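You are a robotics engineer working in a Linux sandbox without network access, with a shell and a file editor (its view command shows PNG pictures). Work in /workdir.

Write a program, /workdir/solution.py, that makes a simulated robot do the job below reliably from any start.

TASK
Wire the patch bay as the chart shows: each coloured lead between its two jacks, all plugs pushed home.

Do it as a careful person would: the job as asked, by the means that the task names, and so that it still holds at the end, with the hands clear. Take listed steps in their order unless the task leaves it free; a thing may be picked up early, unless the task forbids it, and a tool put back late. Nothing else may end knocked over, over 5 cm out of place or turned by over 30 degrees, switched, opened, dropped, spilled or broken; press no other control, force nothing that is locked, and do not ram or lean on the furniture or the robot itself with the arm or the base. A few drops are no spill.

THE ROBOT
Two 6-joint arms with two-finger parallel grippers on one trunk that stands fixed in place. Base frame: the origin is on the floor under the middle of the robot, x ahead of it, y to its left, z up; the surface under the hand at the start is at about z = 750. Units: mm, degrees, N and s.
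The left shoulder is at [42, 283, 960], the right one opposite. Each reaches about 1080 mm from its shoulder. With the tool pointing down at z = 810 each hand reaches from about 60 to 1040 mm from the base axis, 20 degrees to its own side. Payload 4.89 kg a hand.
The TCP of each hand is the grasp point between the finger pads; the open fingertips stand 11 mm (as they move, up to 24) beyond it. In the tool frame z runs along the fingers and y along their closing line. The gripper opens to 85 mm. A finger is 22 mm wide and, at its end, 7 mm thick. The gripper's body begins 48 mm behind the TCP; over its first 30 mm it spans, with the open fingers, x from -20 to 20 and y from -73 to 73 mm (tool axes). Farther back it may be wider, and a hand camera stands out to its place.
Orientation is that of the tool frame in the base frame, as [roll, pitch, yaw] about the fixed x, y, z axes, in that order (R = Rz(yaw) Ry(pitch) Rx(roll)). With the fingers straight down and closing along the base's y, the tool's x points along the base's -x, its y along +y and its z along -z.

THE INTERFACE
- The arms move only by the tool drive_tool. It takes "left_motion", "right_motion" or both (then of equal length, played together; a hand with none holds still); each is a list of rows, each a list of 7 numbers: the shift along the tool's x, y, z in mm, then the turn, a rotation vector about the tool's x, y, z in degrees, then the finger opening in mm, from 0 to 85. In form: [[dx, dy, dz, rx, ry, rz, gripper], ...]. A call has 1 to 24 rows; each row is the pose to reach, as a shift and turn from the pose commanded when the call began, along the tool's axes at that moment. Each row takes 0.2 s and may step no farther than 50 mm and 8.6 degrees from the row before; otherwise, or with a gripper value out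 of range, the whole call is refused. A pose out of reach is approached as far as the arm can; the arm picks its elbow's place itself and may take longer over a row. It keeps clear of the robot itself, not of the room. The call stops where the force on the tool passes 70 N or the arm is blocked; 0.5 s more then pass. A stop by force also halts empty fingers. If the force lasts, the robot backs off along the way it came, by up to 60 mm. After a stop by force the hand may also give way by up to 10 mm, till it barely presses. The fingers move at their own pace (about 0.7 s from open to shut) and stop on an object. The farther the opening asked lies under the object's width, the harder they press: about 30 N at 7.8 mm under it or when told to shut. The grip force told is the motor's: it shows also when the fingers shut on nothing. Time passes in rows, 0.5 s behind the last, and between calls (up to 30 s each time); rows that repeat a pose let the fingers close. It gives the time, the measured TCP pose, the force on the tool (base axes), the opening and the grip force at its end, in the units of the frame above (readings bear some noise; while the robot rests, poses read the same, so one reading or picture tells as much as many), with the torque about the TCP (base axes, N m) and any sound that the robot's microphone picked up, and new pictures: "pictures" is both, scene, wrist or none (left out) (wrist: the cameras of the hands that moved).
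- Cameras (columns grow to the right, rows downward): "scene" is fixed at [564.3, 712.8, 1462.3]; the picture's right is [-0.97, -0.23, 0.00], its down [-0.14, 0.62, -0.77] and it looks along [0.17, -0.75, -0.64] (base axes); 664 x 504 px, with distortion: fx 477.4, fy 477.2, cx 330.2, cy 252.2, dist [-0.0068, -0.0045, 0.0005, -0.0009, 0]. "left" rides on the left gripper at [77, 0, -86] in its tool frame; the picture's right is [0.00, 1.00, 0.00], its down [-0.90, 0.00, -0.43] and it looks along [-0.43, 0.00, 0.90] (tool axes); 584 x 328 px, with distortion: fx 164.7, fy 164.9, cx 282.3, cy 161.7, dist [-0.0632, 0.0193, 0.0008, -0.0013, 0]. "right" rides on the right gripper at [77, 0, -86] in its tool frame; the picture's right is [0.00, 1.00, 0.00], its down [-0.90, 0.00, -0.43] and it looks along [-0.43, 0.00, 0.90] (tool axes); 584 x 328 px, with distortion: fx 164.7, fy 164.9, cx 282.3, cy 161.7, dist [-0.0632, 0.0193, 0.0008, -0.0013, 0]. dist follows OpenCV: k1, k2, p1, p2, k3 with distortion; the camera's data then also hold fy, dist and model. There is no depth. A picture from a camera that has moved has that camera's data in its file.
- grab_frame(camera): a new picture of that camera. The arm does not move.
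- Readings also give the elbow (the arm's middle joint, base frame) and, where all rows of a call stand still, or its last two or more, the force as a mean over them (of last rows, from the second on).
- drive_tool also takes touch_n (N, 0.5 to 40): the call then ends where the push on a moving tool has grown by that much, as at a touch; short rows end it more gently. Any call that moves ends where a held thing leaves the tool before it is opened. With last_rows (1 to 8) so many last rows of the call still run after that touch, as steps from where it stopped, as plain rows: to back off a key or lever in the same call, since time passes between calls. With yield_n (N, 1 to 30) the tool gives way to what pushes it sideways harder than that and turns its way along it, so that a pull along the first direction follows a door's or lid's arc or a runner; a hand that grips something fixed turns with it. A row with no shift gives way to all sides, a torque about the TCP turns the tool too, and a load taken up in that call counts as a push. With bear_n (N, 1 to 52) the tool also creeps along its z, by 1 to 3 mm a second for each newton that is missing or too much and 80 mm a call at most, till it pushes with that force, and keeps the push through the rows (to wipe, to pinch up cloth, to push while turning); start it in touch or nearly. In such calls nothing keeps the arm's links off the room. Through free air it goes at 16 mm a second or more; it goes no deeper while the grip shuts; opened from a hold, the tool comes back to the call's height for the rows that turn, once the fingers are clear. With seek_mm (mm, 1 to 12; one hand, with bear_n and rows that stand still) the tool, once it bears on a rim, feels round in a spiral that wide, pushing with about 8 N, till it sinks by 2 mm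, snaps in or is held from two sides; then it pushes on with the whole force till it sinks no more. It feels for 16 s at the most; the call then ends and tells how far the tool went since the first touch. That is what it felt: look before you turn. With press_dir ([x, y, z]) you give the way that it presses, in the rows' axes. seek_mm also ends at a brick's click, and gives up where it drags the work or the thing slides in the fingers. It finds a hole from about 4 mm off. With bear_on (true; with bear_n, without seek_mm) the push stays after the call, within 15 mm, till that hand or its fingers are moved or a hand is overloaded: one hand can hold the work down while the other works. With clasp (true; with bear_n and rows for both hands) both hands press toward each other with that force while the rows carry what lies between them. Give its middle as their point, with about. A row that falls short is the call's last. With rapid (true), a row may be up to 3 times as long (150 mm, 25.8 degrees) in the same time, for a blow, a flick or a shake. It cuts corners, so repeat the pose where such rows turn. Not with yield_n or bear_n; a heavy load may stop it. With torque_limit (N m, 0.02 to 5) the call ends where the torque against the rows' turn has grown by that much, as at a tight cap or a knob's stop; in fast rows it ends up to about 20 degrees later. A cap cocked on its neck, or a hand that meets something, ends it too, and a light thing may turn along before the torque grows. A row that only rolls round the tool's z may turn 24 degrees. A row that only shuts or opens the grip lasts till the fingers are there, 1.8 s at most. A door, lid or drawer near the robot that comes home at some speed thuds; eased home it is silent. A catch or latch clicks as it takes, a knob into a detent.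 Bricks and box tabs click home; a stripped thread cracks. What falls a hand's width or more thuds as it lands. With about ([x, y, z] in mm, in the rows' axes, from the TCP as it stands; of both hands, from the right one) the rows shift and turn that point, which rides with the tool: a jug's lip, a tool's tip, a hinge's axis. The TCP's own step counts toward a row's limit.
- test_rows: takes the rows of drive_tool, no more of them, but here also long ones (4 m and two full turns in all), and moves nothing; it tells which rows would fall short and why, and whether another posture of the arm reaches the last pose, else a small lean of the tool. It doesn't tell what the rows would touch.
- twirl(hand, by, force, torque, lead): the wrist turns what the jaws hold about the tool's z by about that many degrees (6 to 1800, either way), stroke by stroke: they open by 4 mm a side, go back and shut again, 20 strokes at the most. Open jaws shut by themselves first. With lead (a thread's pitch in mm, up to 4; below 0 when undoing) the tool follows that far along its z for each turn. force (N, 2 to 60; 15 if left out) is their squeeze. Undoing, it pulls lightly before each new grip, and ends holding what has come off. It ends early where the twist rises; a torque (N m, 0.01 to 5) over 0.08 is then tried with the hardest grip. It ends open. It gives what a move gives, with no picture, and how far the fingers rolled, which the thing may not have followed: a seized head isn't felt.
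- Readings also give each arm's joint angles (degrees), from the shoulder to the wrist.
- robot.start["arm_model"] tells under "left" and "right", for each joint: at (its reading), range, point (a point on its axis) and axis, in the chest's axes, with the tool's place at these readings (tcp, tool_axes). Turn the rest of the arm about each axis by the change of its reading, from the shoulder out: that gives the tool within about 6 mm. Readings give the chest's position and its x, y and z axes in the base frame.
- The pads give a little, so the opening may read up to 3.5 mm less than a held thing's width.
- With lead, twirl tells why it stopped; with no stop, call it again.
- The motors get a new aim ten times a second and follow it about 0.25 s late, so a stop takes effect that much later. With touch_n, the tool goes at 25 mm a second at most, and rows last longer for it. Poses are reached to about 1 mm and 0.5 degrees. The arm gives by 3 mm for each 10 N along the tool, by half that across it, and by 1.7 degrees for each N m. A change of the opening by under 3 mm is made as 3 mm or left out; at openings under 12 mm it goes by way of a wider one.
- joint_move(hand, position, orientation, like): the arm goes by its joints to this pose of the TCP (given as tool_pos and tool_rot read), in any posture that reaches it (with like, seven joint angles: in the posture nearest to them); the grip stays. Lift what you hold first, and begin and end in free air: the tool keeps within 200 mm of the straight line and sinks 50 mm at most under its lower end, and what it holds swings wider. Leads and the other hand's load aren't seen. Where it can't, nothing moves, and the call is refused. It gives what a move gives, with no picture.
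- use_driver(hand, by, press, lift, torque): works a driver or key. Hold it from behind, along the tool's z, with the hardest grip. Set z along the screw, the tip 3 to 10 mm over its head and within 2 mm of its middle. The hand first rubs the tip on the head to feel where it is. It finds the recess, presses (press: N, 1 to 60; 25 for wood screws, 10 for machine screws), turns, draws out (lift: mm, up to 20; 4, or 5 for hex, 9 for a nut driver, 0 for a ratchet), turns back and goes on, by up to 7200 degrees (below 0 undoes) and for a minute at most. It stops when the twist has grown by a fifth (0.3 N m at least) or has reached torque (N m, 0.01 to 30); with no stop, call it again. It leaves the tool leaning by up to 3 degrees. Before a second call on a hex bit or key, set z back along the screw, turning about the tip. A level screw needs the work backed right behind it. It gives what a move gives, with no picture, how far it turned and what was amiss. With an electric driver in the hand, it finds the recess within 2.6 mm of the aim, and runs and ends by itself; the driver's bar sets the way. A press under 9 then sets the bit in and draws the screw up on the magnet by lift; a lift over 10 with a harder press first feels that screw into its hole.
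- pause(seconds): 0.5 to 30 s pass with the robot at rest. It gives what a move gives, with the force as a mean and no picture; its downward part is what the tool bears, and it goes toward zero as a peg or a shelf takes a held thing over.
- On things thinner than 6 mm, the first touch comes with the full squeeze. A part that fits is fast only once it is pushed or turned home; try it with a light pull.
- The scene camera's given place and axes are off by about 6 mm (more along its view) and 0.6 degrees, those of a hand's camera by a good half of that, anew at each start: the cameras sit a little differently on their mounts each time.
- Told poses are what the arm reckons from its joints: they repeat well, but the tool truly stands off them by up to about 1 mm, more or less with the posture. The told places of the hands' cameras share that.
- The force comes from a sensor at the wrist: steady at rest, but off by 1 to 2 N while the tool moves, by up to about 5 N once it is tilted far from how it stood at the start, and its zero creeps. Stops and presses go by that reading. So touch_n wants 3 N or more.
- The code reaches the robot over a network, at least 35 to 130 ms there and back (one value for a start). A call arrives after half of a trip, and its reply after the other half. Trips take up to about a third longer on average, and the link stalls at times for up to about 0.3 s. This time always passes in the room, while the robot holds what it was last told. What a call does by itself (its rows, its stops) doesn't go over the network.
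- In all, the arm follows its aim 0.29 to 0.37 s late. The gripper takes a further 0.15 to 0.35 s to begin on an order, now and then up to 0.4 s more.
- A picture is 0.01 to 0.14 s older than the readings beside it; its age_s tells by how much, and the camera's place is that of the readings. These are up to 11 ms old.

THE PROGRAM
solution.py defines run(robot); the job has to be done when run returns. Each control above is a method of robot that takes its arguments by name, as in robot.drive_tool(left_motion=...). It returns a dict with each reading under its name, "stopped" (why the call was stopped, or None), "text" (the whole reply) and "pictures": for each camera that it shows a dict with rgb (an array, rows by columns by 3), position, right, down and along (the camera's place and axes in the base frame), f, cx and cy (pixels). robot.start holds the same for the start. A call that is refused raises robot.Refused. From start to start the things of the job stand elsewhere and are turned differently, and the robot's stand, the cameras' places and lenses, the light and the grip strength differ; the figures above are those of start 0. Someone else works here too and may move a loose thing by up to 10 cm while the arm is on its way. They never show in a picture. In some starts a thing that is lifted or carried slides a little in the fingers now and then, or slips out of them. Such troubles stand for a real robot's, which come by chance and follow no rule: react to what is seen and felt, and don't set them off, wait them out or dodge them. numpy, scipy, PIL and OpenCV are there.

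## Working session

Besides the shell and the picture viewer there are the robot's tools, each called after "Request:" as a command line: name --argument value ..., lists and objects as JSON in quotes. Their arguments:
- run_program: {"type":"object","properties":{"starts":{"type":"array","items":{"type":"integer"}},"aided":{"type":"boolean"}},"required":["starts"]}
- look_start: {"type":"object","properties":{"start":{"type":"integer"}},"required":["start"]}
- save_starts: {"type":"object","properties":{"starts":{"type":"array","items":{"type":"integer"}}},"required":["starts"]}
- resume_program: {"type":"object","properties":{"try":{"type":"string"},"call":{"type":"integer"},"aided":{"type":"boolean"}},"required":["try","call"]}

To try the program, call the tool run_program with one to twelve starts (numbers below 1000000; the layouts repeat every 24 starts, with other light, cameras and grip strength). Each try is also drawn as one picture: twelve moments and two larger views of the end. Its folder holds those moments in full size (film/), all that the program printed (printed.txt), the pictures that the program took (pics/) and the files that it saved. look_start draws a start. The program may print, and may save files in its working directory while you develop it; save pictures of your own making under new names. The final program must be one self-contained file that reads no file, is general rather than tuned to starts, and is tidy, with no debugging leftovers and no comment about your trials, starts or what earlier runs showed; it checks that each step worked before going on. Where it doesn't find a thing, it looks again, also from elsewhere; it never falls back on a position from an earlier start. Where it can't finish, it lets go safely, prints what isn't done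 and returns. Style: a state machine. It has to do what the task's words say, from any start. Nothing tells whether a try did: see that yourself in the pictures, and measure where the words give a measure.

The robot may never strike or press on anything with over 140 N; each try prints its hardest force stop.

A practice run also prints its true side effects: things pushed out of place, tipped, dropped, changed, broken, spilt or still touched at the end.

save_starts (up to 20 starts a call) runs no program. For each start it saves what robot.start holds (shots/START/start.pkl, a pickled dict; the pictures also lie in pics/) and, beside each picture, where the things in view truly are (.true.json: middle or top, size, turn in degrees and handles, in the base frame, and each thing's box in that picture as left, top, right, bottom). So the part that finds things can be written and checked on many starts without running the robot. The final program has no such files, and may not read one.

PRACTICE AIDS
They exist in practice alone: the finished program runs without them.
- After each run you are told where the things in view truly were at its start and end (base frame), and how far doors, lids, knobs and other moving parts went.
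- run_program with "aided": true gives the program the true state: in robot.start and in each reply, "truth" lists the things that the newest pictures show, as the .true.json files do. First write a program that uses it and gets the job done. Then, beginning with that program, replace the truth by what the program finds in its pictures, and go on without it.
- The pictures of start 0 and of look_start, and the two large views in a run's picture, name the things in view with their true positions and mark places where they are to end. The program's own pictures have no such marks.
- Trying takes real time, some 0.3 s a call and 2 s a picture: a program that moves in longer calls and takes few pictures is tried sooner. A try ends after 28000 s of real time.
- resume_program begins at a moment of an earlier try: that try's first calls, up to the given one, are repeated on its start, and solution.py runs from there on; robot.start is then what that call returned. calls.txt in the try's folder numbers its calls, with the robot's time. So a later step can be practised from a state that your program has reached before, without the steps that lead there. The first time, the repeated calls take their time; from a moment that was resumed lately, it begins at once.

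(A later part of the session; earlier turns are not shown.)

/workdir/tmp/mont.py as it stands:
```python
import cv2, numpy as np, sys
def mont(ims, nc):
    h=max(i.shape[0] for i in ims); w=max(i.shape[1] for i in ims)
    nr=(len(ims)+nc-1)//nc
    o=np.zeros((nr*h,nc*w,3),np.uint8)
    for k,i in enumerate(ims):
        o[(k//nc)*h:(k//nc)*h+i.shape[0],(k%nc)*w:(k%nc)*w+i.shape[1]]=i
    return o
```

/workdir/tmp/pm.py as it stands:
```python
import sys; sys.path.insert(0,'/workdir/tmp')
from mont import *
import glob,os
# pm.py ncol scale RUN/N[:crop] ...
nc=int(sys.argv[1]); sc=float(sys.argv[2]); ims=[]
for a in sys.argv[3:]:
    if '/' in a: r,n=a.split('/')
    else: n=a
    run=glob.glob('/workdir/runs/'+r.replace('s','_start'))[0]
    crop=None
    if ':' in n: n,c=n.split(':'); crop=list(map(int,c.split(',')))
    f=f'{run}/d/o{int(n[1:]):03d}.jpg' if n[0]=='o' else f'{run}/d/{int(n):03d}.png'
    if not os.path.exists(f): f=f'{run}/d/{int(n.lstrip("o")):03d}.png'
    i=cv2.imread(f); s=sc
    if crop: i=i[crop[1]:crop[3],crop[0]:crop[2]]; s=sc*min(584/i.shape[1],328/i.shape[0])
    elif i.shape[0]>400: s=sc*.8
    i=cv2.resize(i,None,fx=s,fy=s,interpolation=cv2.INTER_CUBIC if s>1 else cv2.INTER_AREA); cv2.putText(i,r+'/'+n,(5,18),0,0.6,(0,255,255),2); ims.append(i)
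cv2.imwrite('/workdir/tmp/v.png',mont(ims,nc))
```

View /workdir/tmp/v.png

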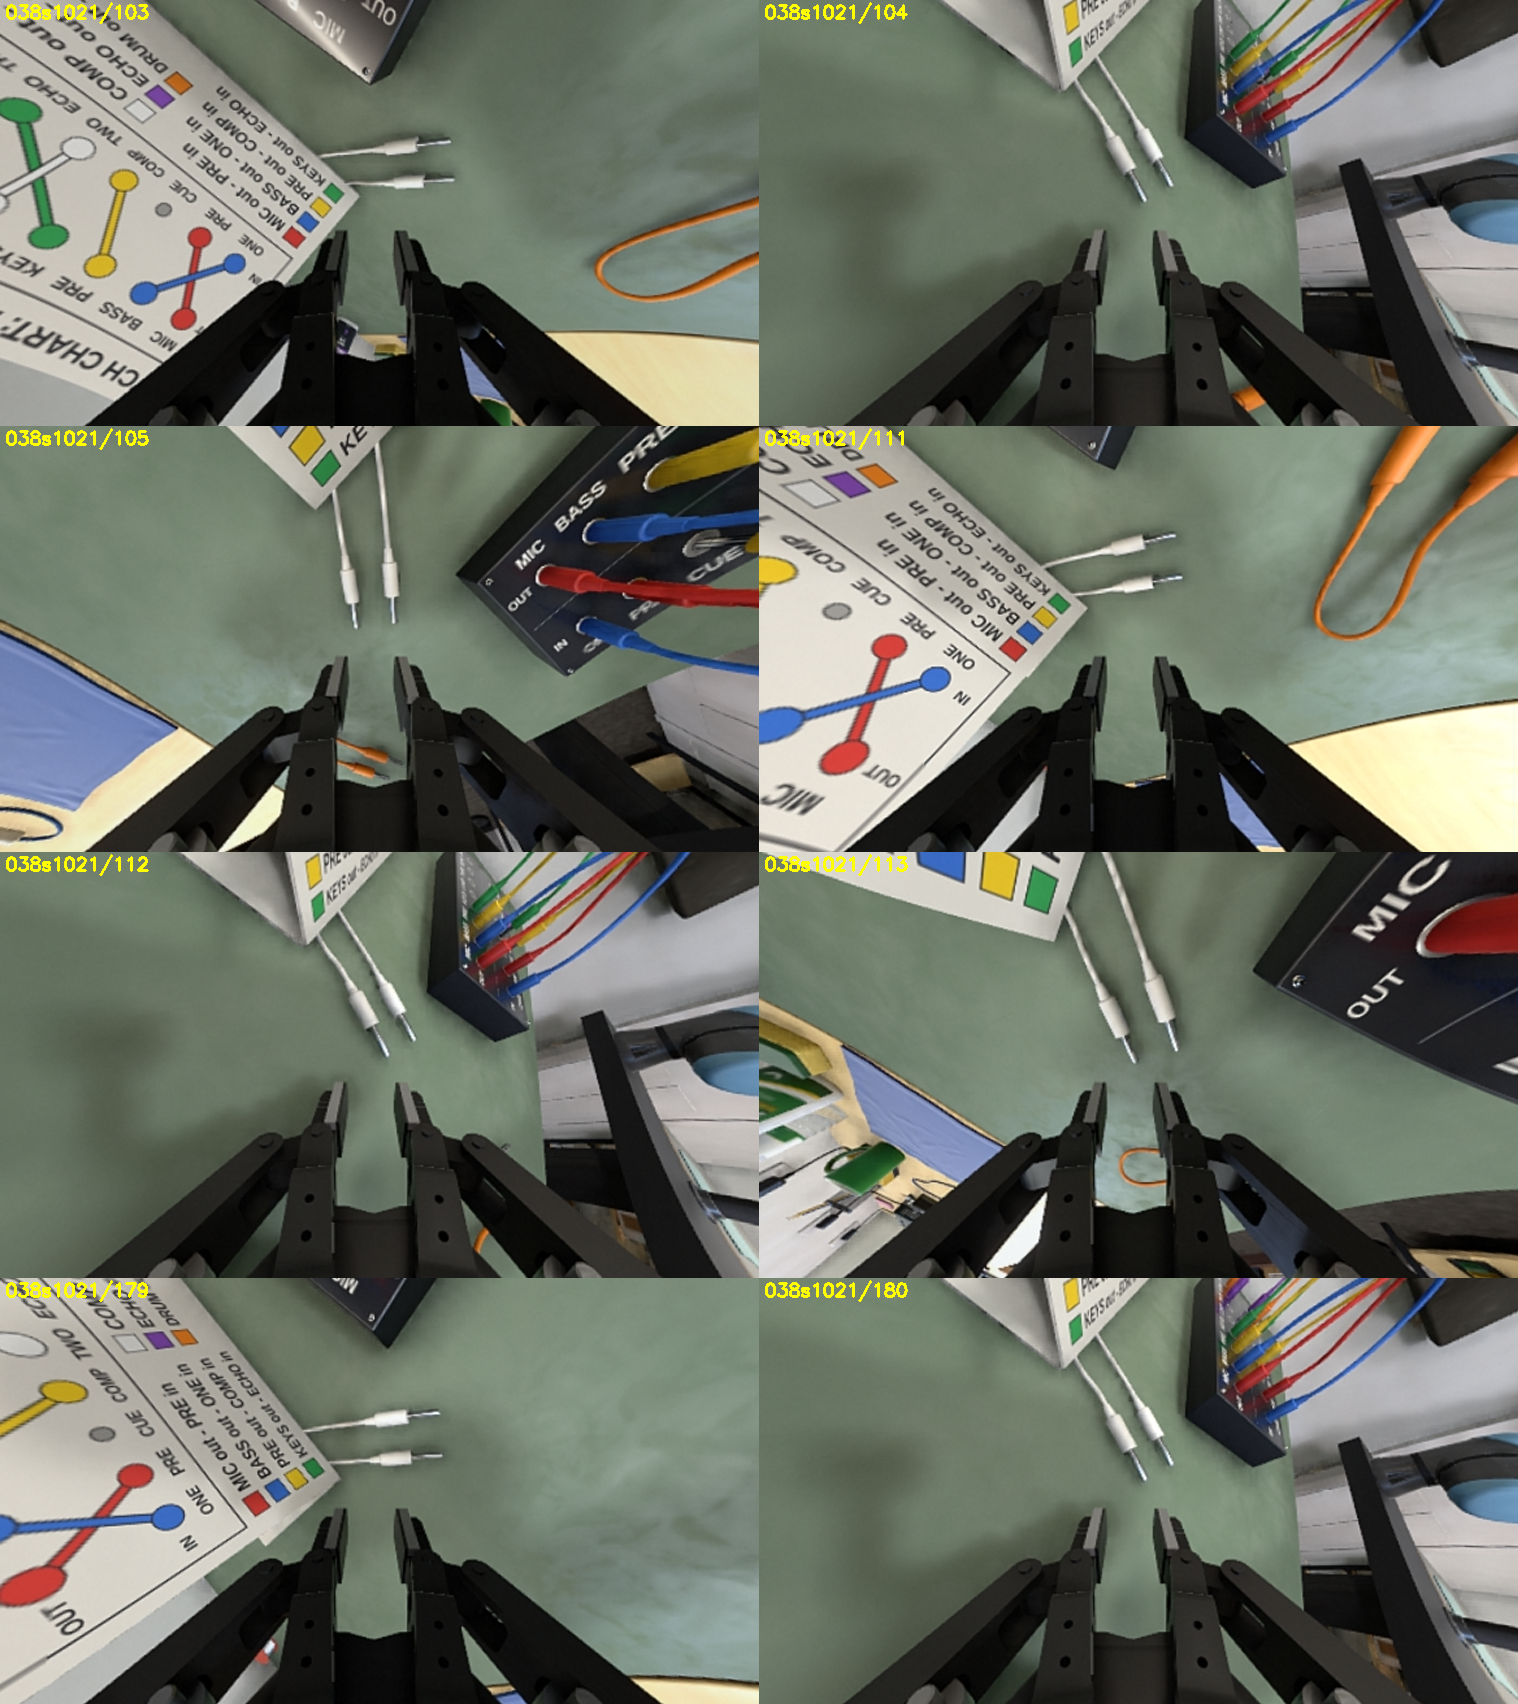

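```bash
cd /workdir && for r in 016_start13 017_start13 019_start37; do echo == $r; ls runs/$r; wc -l runs/$r/calls.txt; head -c 2500 runs/$r/printed.txt; grep -n -i -E "white" runs/$r/log.txt | cut -c1-200 | head -20; done; wc -l runs/017_start13/solution.py; tail -60 runs/017_start13/solution.py
```

```text
== 016_start13
calls.txt
d
film
film.png
log.txt
pics
printed.txt
solution.py
380 runs/016_start13/calls.txt
8:[   8.1 c6 p2] {'red': [(0, 0), (1, 1)], 'blue': [(0, 1), (1, 0)], 'yellow': [(0, 2), (1, 3)], 'green': [(0, 3), (1, 5)], 'white': [(0, 4), (1, 4)], 'purple': [(0, 6), (1, 7)], 'orange': [(0, 7), (1
346:[ 696.5 c327 p81] STATE find_lead white
353:[ 709.1 c333 p84] STATE plan_lead white
356:[ 709.1 c333 p84] STATE move_lead white
357:[ 709.1 c333 p84]   grasp white left plug 70 False 0.1 [937. 141. 757.] to [ 712. -231.  757.] 90
363:[ 733.9 c342 p86] STATE recover white
366:[ 739.1 c343 p86] STATE recover white
369:[ 744.4 c344 p86] STATE recover white
373:[ 745.8 c345 p86] STATE recover white
375:[ 751.0 c348 p86] STATE choose_lead white
415:[ 787.6 c363 p93] STATE find_lead white
420:[ 792.1 c364 p93] STATE recover white
421:[ 792.1 c364 p93] STATE choose_lead white
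425:[ 795.7 c366 p94] STATE find_lead white
432:[ 803.3 c369 p95] STATE recover white
433:[ 803.3 c369 p95] STATE choose_lead white
437:[ 807.1 c371 p96] STATE find_lead white
444:[ 813.8 c374 p97] STATE recover white
445:[ 813.8 c374 p97] STATE choose_lead white
449:[ 818.7 c376 p98] STATE find_lead white
== 017_start13
calls.txt
d
film
film.png
log.txt
pics
printed.txt
solution.py
372 runs/017_start13/calls.txt
6:[ 695.6 c327 p81] STATE find_lead white
13:[ 708.2 c333 p84] STATE plan_lead white
16:[ 708.2 c333 p84] STATE move_lead white
== 019_start37
calls.txt
d
film
film.png
log.txt
pics
printed.txt
solution.py
543 runs/019_start37/calls.txt
8:[   9.8 c6 p2] {'red': [(0, 0), (1, 1)], 'blue': [(0, 1), (1, 0)], 'yellow': [(0, 2), (1, 3)], 'green': [(0, 3), (1, 5)], 'white': [(0, 4), (1, 4)], 'purple': [(0, 6), (1, 7)], 'orange': [(0, 7), (1
383:[ 842.7 c375 p83] STATE find_lead white
390:[ 853.7 c381 p86] SETBACK the white lead is caught under the chart
391:[ 853.7 c381 p86] STATE recover white
392:[ 853.7 c381 p86] STATE choose_lead white
396:[ 859.6 c383 p87] STATE find_lead white
403:[ 873.5 c389 p90] SETBACK the white lead is caught under the chart
404:[ 873.5 c389 p90] STATE recover white
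405:[ 873.5 c389 p90] STATE choose_lead white
409:[ 879.4 c391 p91] STATE find_lead white
416:[ 893.3 c397 p94] SETBACK the white lead is caught under the chart
417:[ 893.3 c397 p94] STATE recover white
418:[ 893.3 c397 p94] STATE choose_lead white
422:[ 899.2 c399 p95] STATE find_lead white
429:[ 913.9 c405 p98] STATE plan_lead white
432:[ 913.9 c405 p98] STATE move_lead white
433:[ 913.9 c405 p98]   grasp white left plug 70 False 0.1 [941. 141. 757.] to [ 710. -195.  757.] 90
440:[ 952.6 c416 p100] STATE recover white
444:[ 960.0 c419 p101] STATE recover white
448:[ 971.8 c423 p102] STATE recover white
2678 runs/017_start13/solution.py
        ps = list(space.loose.values())
        for l in space.lying.values():
            for b in l.cord: cv2.circle(im, px(b[:3]), 1, (255, 0, 255), -1)
            ps += l.plugs
        for c in set(space.seated.values()):
            for b in space.cord(c): cv2.circle(im, px(b[:3]), 1, (255, 0, 255), -1)
        for p in ps:
            cv2.line(im, px(p.at(-16.)), px(p.at(16.)), (255, 255, 0), 1); cv2.circle(im, px(p.at(TIP)), 2, (0, 255, 255), 1)
        cv2.imwrite(f"d/o{v.n:03d}.jpg", im)

_MAXSET = 9
_RESUME = None
class _P(_pk.Pickler):
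    def persistent_id(self, o):
        if o is _D["robot"]: return "robot"
        if isinstance(o, type) and globals().get(o.__name__) is o and o.__module__ == Job.__module__: return o.__name__
        if isinstance(o, type) and o.__name__ == "Job": return "Job"
class _U(_pk.Unpickler):
    def persistent_load(self, k): return _D["robot"] if k == "robot" else globals()[k]
class Job(Job):
    def recover(self):
        if sum(self.setbacks.values()) >= _MAXSET + _D.get("set0", 0):
            note("ABORT"); self.work.look(); [self.work.look(a) for a in self.arms]
            return None
        return super().recover()
    def choose_lead(self):
        self.views = []
        for a in self.arms: a.reply = None
        try:
            with open(f"d/state_{_D['calls']}.pkl", "wb") as f: _P(f).dump((self, _D["n"]))
        except Exception as e: note("no snapshot", e)
        return super().choose_lead()
def run(robot):
    _D["robot"] = robot
    watch(robot)
    try:
        if _RESUME and robot.start.get("time_s", 0) > 1:
            job, _D["n"] = _U(open(f"/workdir/runs/{_RESUME[0]}/d/state_{_RESUME[1]}.pkl", "rb")).load(); _D["calls"] = _RESUME[1]
            _D["set0"] = sum(job.setbacks.values())
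            job.survey = job.choose_lead
            for k, v in vars(_D.get("fresh", object)).items():
                if not k.startswith("_") and not hasattr(job, k): setattr(job, k, v)
        else:
            job = Job(robot)
        job.run()
    except Exception:
        note("CRASH", _tb.format_exc()); print(_tb.format_exc()[-400:])
    note("END real", round(_tm.time() - _D["t0"]))

_RESUME = ('016_start13', 325)
class Job(Job):
    def move_lead(self, colour, grasp, bend, way):
        self.pinch(grasp, colour); arm = grasp.arm; p0 = arm.p + 2 * UP; f0 = arm.force; R = arm.R
        ax = unit(flat(grasp.plug.axis)); note("axis", ax.round(2), "chart", self.space.chart.axes[:, 2].round(2))
        for k in range(1, 30):
            arm.line(p0 + 5.0 * k * ax, R, step=3.0); note("slide", 5 * k, (arm.force - f0).round(1), arm.width)
            if k % 6 == 0: self.work.look(arm)
            if np.linalg.norm(arm.force - f0) > 25: break
        self.work.look(arm); self.work.look()
        return None
```

View /workdir/runs/038_start1021/film.png

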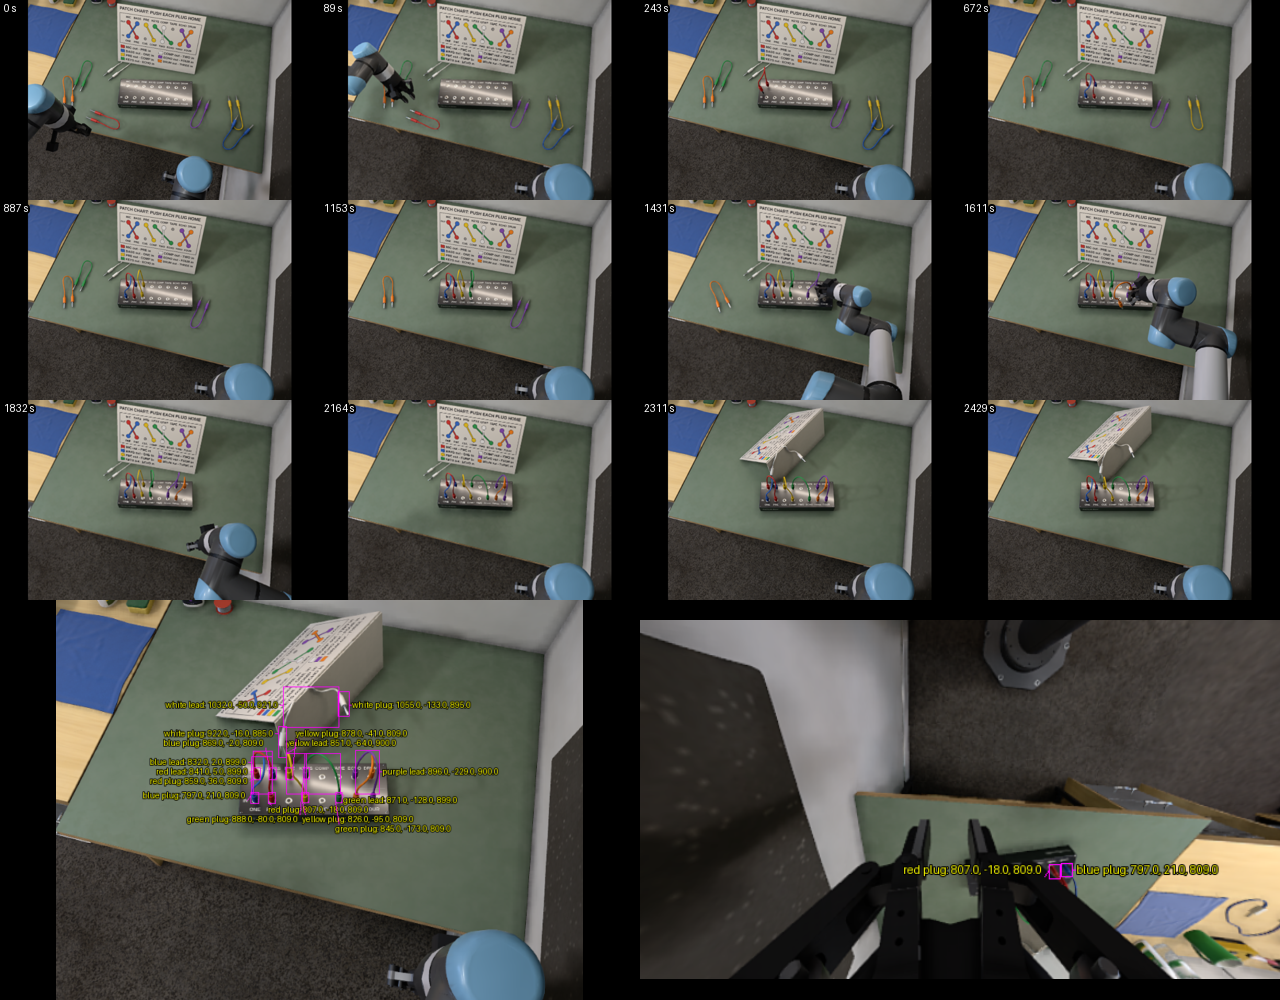

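```bash
cd /workdir && cut -c1-200 runs/017_start13/log.txt; ls runs/017_start13/d; cat runs/039_start1045/calls.txt | sed -n '990,1000p'
```

```text
[   0.0 c325 p80] STATE choose_lead green
[   0.0 c325 p80] no snapshot [Errno 2] No such file or directory: 'd/state_325.pkl'
[   0.0 c325 p80]     route  right [0, 1] [(1.7, 0.1)]
[ 695.6 c327 p81]    fixtures: chart [1035.  -54.  750.] -87.7 0.732
[ 695.6 c327 p81]    fixtures: bay [869. -99. 802.] -78.7 0.05 0.047
[ 695.6 c327 p81] STATE find_lead white
[ 695.6 c327 p81]    look_at left [4.2, 5.4] [952. 195. 884.]
[ 695.6 c327 p81]     route  left [0, 1] [(2.8, 0.1)]
[ 701.7 c329 p82]    look_at left [4.1] [934. 271. 800.]
[ 701.7 c329 p82]     route  left [0, 1] [(1.0, 0.1)]
[ 705.3 c331 p83]    look_at left [7.4] [919. 182. 878.]
[ 705.3 c331 p83]     route  left [0, 1] [(0.6, 0.1)]
[ 708.2 c333 p84] STATE plan_lead white
[ 708.2 c333 p84]   direct 1000.0 least 0.9 2 plugs None
[ 708.2 c333 p84]   move 2.5
[ 708.2 c333 p84] STATE move_lead white
[ 708.2 c333 p84]     route  left [0, 12, 1] [(0.2, 0.1), (0.3, 0.1)]
[ 711.5 c335 p85]    last look [-0.1  0.3  0. ] 0.3 1.02 1.0 | TRUE along 0.9 off [-0.7 -1.   0. ] ang 2.8
[ 716.7 c337 p85]    width 13.9 26.6 [-0.7 -0.4 -0. ] [-0.2  1.6  0.7]
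[ 716.7 c337 p85] axis [-0.85  0.53  0.  ] chart [-0.87 -0.03  0.5 ]
[ 717.8 c338 p85] slide 5 [ 1.2 -0.6 -2. ] 13.9
[ 718.9 c339 p85] slide 10 [ 1.2 -0.3 -1.9] 13.9
[ 720.1 c340 p85] slide 15 [ 0.8 -0.8 -1.9] 13.9
[ 721.2 c341 p85] slide 20 [ 1.1 -0.8 -1.6] 13.9
[ 722.3 c342 p85] slide 25 [ 0.7 -1.2 -1.9] 13.9
[ 723.5 c343 p85] slide 30 [ 0.5 -1.4 -1.7] 13.9
[ 724.7 c345 p86] slide 35 [ 0.9 -0.8 -1.4] 13.9
[ 725.8 c346 p86] slide 40 [ 0.7 -1.3 -1.9] 13.9
[ 726.9 c347 p86] slide 45 [ 0.9 -1.  -1.7] 13.9
[ 728.1 c348 p86] slide 50 [ 0.8 -1.  -1.6] 13.9
[ 729.2 c349 p86] slide 55 [ 1.  -1.1 -1.5] 13.9
[ 730.3 c350 p86] slide 60 [ 0.4 -1.4 -1.6] 13.9
[ 731.5 c352 p87] slide 65 [ 0.4 -1.4 -2. ] 13.9
[ 732.7 c353 p87] slide 70 [ 1.  -1.5 -1.1] 13.9
[ 733.8 c354 p87] slide 75 [ 0.8 -1.2 -1. ] 13.9
[ 735.0 c355 p87] slide 80 [ 1.  -1.4 -1.9] 13.9
[ 736.1 c356 p87] slide 85 [ 0.9 -1.1 -1.5] 13.9
[ 737.2 c357 p87] slide 90 [ 0.9 -0.6 -1.2] 13.9
[ 738.4 c359 p88] slide 95 [ 0.9 -0.6 -1.7] 13.9
[ 739.5 c360 p88] slide 100 [ 1.3 -1.  -1.6] 13.9
[ 740.7 c361 p88] slide 105 [ 1.3 -1.6 -1.9] 13.9
[ 741.8 c362 p88] slide 110 [ 0.8 -1.  -1.8] 13.9
[ 743.0 c363 p88] slide 115 [ 0.6 -0.9 -1.7] 13.9
[ 744.1 c364 p88] slide 120 [ 0.9 -1.2 -1.5] 13.9
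[ 745.3 c366 p89] slide 125 [ 1.  -1.1 -1.2] 13.9
[ 746.5 c367 p89] slide 130 [ 0.8 -0.9 -1.5] 13.9
[ 747.6 c368 p89] slide 135 [ 0.6 -1.8 -1.5] 13.9
[ 748.7 c369 p89] slide 140 [ 1.1 -0.7 -1.5] 13.9
[ 749.9 c370 p89] slide 145 [ 0.9 -1.3 -1.6] 13.9
[ 749.9 c372 p91] END real 572
081.pkl
081.png
082.pkl
082.png
083.pkl
083.png
084.pkl
084.png
085.pkl
085.png
086.pkl
086.png
087.pkl
087.png
088.pkl
088.png
089.pkl
089.png
090.pkl
090.png
091.pkl
091.png
o081.jpg
o082.jpg
o083.jpg
o084.jpg
990 2241.6 s drive_tool
991 2241.6 s grab_frame
992 2245.1 s drive_tool
993 2245.2 s grab_frame
994 2250.8 s drive_tool
995 2250.9 s grab_frame
996 2254.2 s drive_tool
997 2254.2 s grab_frame
```

View /workdir/runs/038_start1021/film/11_2429s.png

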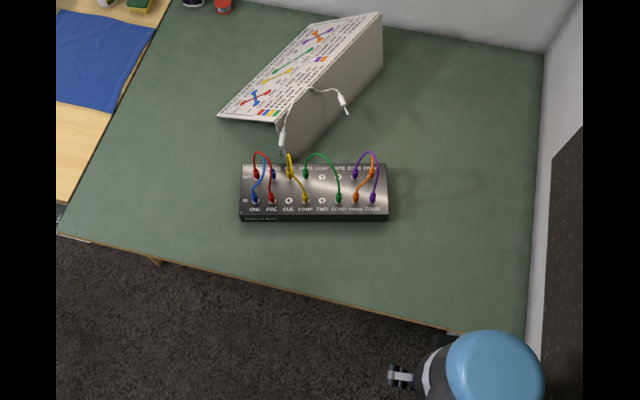

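```bash
cd /workdir && python3 tmp/pm.py 3 0.9 017s13/81 85 86 88 90 91; grep -n "CHART_" solution.py | head -8
```

```text
29:CHART_WIDTH, CHART_LENGTH, CHART_LEAN = 420.0, 300.0, 30.0
30:CHART_PITCH, CHART_ROWS = 43.8, (221.0, 152.0)
641:        self.axes = frame(UP, heading(yaw)) @ spin([90.0 - CHART_LEAN, 0.0, 0.0])
644:        return self.foot + self.axes @ [(column - (COLUMNS - 1) / 2) * CHART_PITCH, CHART_ROWS[row], 0.0]
654:        return Box(self.foot + self.axes @ [0.0, CHART_LENGTH / 2, -100.0], self.axes,
655:                   np.array([CHART_WIDTH / 2, CHART_LENGTH / 2, 100.0]) + border)
```

View /workdir/tmp/v.png

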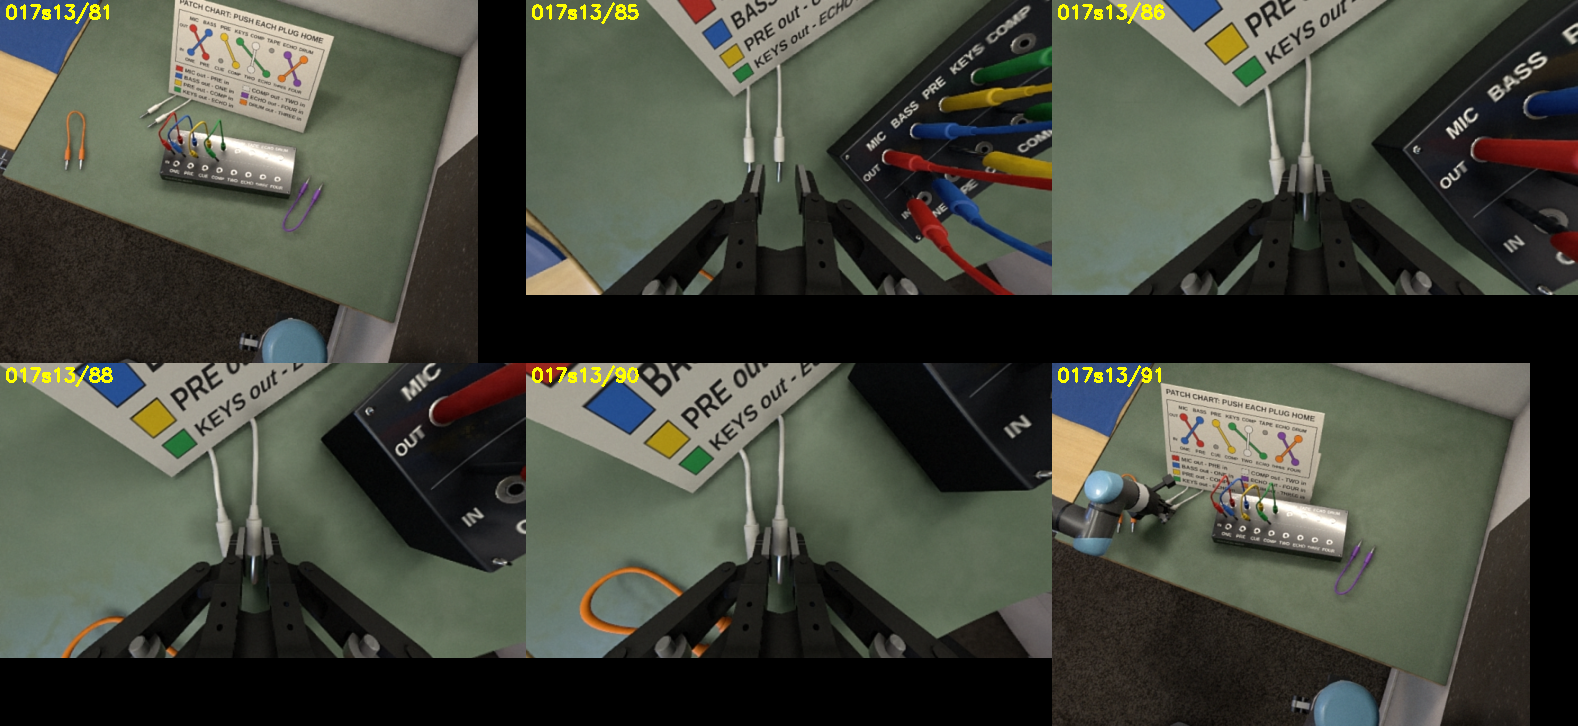

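```bash
cd /workdir && cat tmp/pf.py; head -3 runs/039_start1047/calls.txt; ls runs/039_start1047/pics | grep png | sed -n '1,70p' | tr '\n' ' '; echo; cat runs/039_start1047/printed.txt; cat runs/039_start1044/printed.txt
```

```text
"""Montage of the program's own pictures of a final-build try: pf.py ncol scale RUN_startN first last"""
import sys,glob,cv2,numpy as np
n,sc=int(sys.argv[1]),float(sys.argv[2]); tiles=[]; a=sys.argv[3:]
for d,lo,hi in zip(a[::3],a[1::3],a[2::3]):
    fs=sorted(glob.glob(f'runs/{d}/pics/*.png'),key=lambda f:int(f.split('/')[-1].split('_')[0])); fs=[f for f in fs if not f.split('/')[-1].startswith('000_')]
    for k in range(int(lo),int(hi)+1):
        im=cv2.imread(fs[k]); im=cv2.resize(im,(int(584*sc),int(328*sc))) if im.shape[0]==328 else cv2.resize(im[60:433],(int(584*sc),int(328*sc)))
        cv2.putText(im,f'{d[-4:]}/{k}',(2,14),0,0.5,(0,255,255),2); tiles.append(im)
while len(tiles)%n: tiles.append(tiles[0]*0)
cv2.imwrite('tmp/v.png',np.vstack([np.hstack(tiles[i:i+n]) for i in range(0,len(tiles),n)]))
1 1.8 s drive_tool
2 3.7 s drive_tool
3 7.3 s drive_tool
000_left.png 000_right.png 000_scene.png 006_scene.png 007_scene.png 008_scene.png 010_right.png 014_right.png 016_right.png 019_right.png 021_right.png 024_scene.png 025_scene.png 029_left.png 033_left.png 035_left.png 038_left.png 041_left.png 045_scene.png 046_scene.png 048_left.png 051_left.png 054_left.png 058_right.png 069_right.png 070_scene.png 073_right.png 074_scene.png 077_right.png 1002_right.png 1038_scene.png 1040_right.png 1042_right.png 1044_right.png 1046_right.png 1054_right.png 1090_scene.png 1092_right.png 1094_right.png 1096_right.png 1099_right.png 1107_right.png 1139_scene.png 1141_right.png 1143_right.png 1145_right.png 1148_right.png 1154_right.png 116_scene.png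 1190_scene.png 1193_left.png 1195_left.png 1197_left.png 119_left.png 1200_left.png 1208_left.png 122_left.png 124_left.png 1254_scene.png 1257_right.png 1259_right.png 1261_right.png 1263_right.png 1265_right.png 1267_right.png 1269_right.png 1272_right.png 1275_right.png 1277_right.png 1279_right.png 
Setback with the red lead: the fingers stopped at 4 mm
Setback with the orange lead: the lead hangs the wrong way round
```

```bash
cd /workdir && python3 tmp/pf.py 4 0.66 039_start1047 17 48
```

```text
(no output)
```

View /workdir/tmp/v.png

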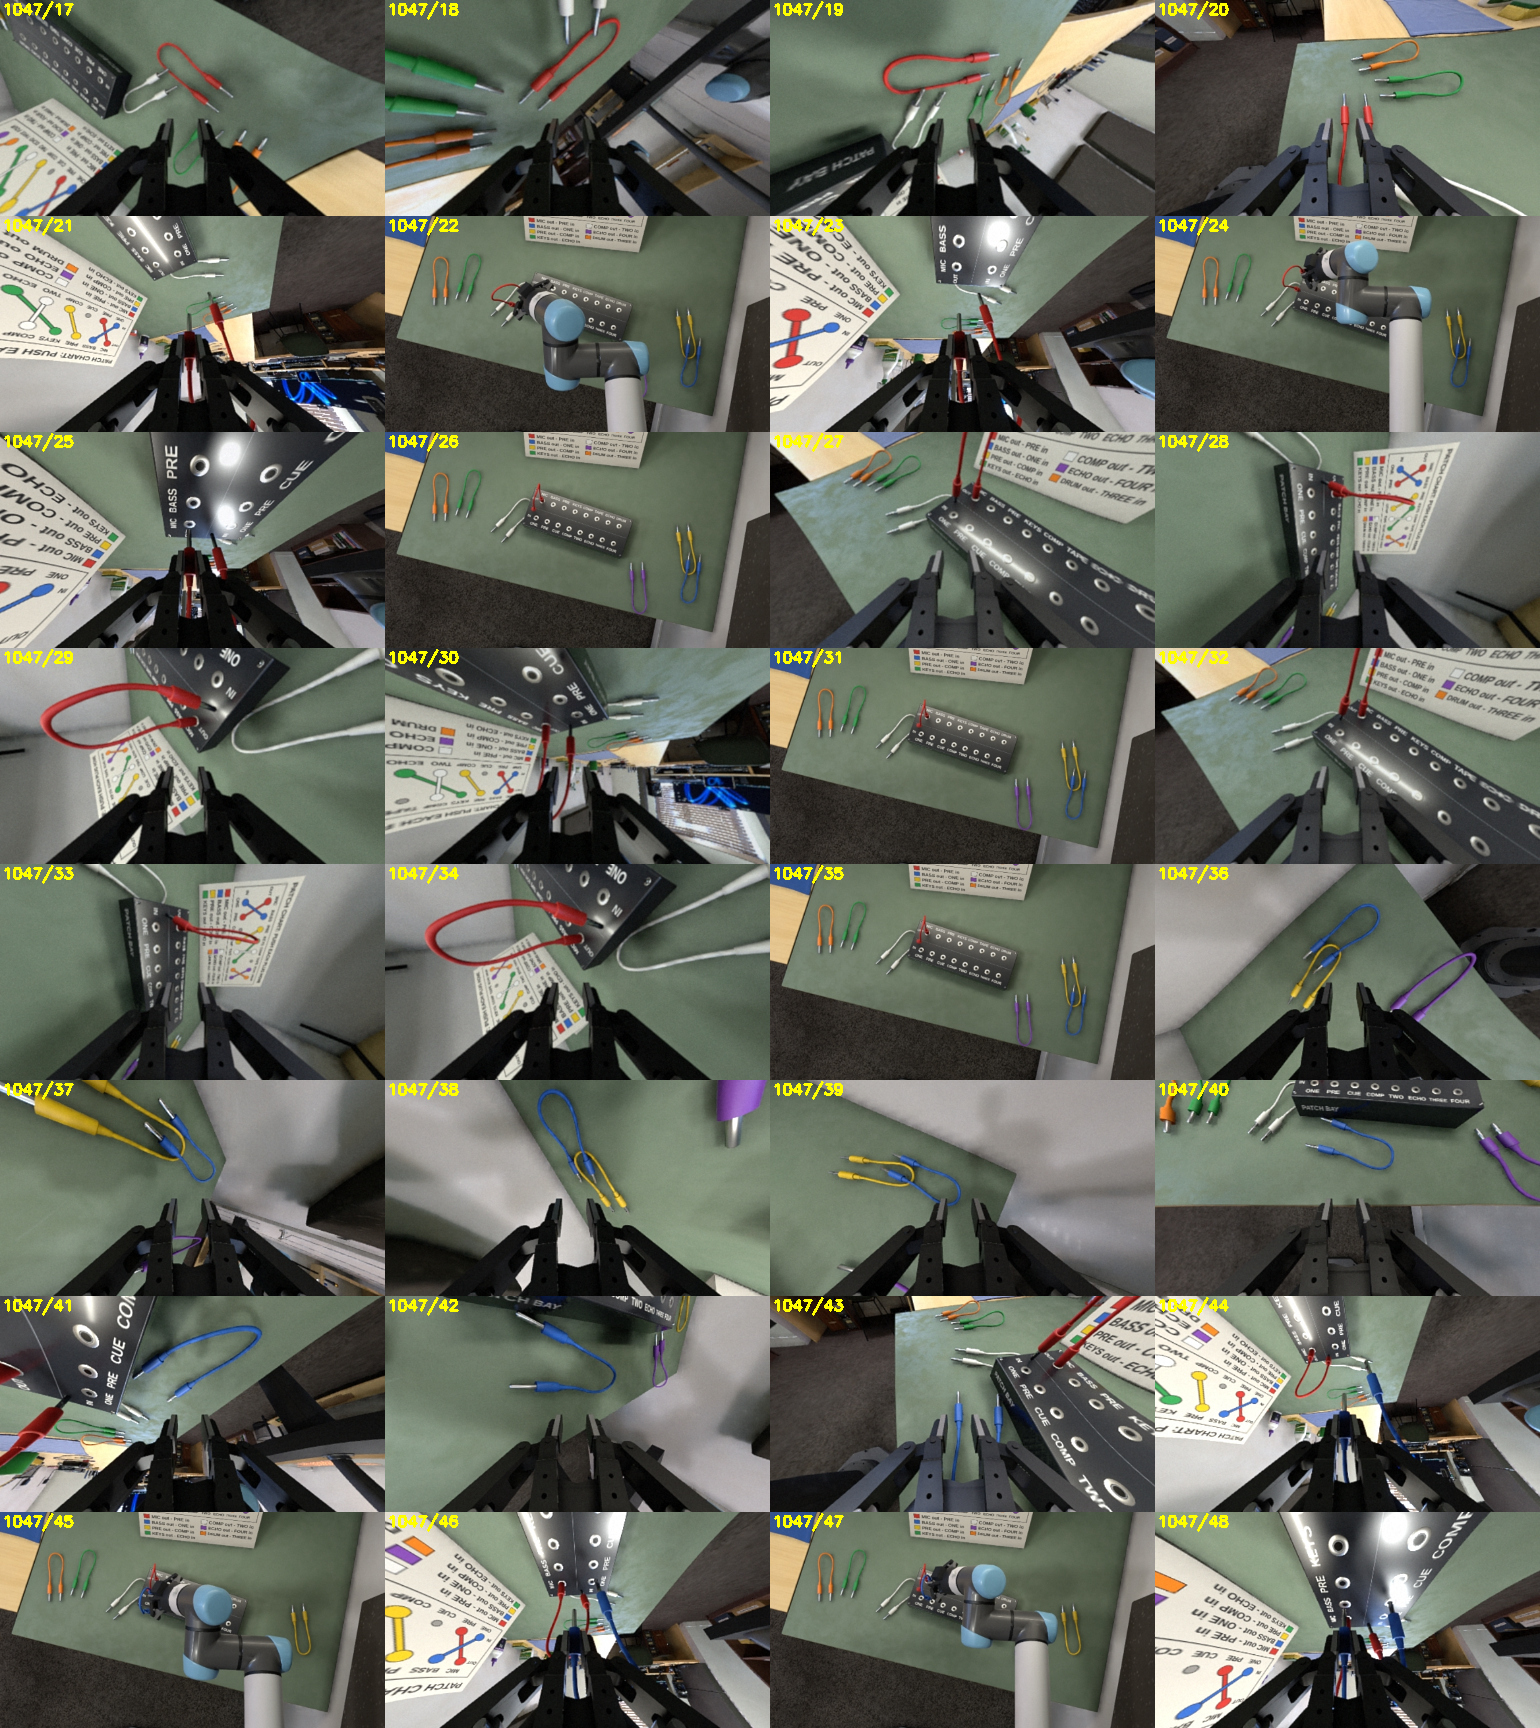

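```bash
cd /workdir && sed -n 1,110p solution.py; grep -n -i -E "\b(trial|trials|earlier run|start [0-9]|debug|TODO|truth|aided|open\(|pickle|note\(|dump\(|np\.load|imread|imwrite|time\.sleep)\b" solution.py; grep -n "print(" solution.py; python3 -m pyflakes solution.py 2>&1 | head
```

```text
"""Wire the patch bay as its chart shows."""
import collections
import contextlib
import copy
import dataclasses
import functools
import itertools

import cv2
import numpy as np
from scipy import ndimage, optimize, sparse
from scipy.sparse import csgraph
from scipy.spatial import ConvexHull, cKDTree
from scipy.spatial.transform import Rotation

# ---------------------------------------------------------------- parts (mm)

UP = np.array([0.0, 0.0, 1.0])
TABLE_Z = 750.0
BAY_HEIGHT, BAY_HALF = 52.0, np.array([178.0, 68.0])
COLUMNS, PITCH, ROW_GAP = 8, 40.0, 64.0
OUT, IN = 0, 1
JACKS = list(itertools.product((OUT, IN), range(COLUMNS)))
BARREL_R, BARREL_HALF, SHAFT, CONE = 7.0, 16.0, 30.0, 12.0
TIP, MOUTH = BARREL_HALF + SHAFT, 10.0
CORD_R, CORD_LENGTH = 2.5, 248.0
LEG, LEG_GAP, ARCH_HEIGHT = 146.0, 40.0, 170.0
PANEL_Z = TABLE_Z + BAY_HEIGHT
CHART_WIDTH, CHART_LENGTH, CHART_LEAN = 420.0, 300.0, 30.0
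CHART_PITCH, CHART_ROWS = 43.8, (221.0, 152.0)
CAMERA_AT = np.array([77.0, 0.0, -86.0])
CAMERA_TILT = 25.4
FAR = 99.0


class Setback(Exception):
    """A step did not work; the lead is looked at afresh."""


class Snag(Setback):
    """A cord holds the hand back."""


# ------------------------------------------------------------------ geometry

def unit(v):
    v = np.asarray(v, float)
    return v / np.maximum(np.linalg.norm(v, axis=-1, keepdims=True), 1e-12)


def dot(a, b):
    return np.sum(a * b, axis=-1)


def flat(v):
    return np.asarray(v, float) * [1.0, 1.0, 0.0]


def heading(degrees):
    a = np.radians(degrees)
    return np.stack([np.cos(a), np.sin(a), np.zeros_like(a)], -1)


def bearing(v):
    return np.degrees(np.arctan2(v[..., 1], v[..., 0]))


def wrap(degrees, low=-180.0):
    return (degrees - low) % 360.0 + low


def angle_between(a, b):
    return np.degrees(np.arccos(np.clip(dot(unit(a), unit(b)), -1.0, 1.0)))


def spin(vector_degrees):
    return Rotation.from_rotvec(vector_degrees, degrees=True).as_matrix()


def spin_of(matrix):
    return Rotation.from_matrix(matrix).as_rotvec(degrees=True)


def swing(a, b):
    """The least rotation that turns one direction into another."""
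    return spin(unit(np.cross(a, b)) * angle_between(a, b)[..., None])


def frame(z, x):
    """Axes (as columns) with the given z and an x as near as possible to the given one."""
    z, x = np.broadcast_arrays(unit(z), np.asarray(x, float))
    x = unit(x - z * dot(x, z)[..., None])
    return np.stack([x, np.cross(z, x), z], -1)


def segment_distance(points, a, b):
    d = b - a
    t = np.clip(dot(points - a, d) / np.maximum(dot(d, d), 1e-9), 0.0, 1.0)
    return np.linalg.norm(points - a - t[..., None] * d, axis=-1)


def turned(R, vectors):
    return np.einsum("...ij,...j->...i", R, vectors)


def ramp(v, low, high):
    return np.clip((v - low) / (high - low), 0.0, 1.0)


class Box:
619:        trial = Bay(bay.centre + x[:3], bay.yaw + x[3])
624:            error = view.project([trial.jack(jack) for _, jack, _ in group], mount) - [pixel for _, _, pixel in group]
2078:            trial = best_tilt + ways[0] * np.clip(11.0 / max(best - 6.0, 1.0), 1.5, 3.5)
2080:            self.step(np.zeros(3), trial - tilt)
2081:            tilt = trial
2355:                print(f"Setback with the {self.colour} lead: {setback}" if self.colour else f"Setback: {setback}")
2875:                print(f"The {arm.name} arm is not drawn back: {setback}")
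2877:            print("Not done: the bay or the chart could not be made out, so no lead is wired.")
2880:                print(f"Not done: the {colour} plug in {('OUT', 'IN')[row]} jack {column + 1}.")
python3.13: No module named pyflakes
```

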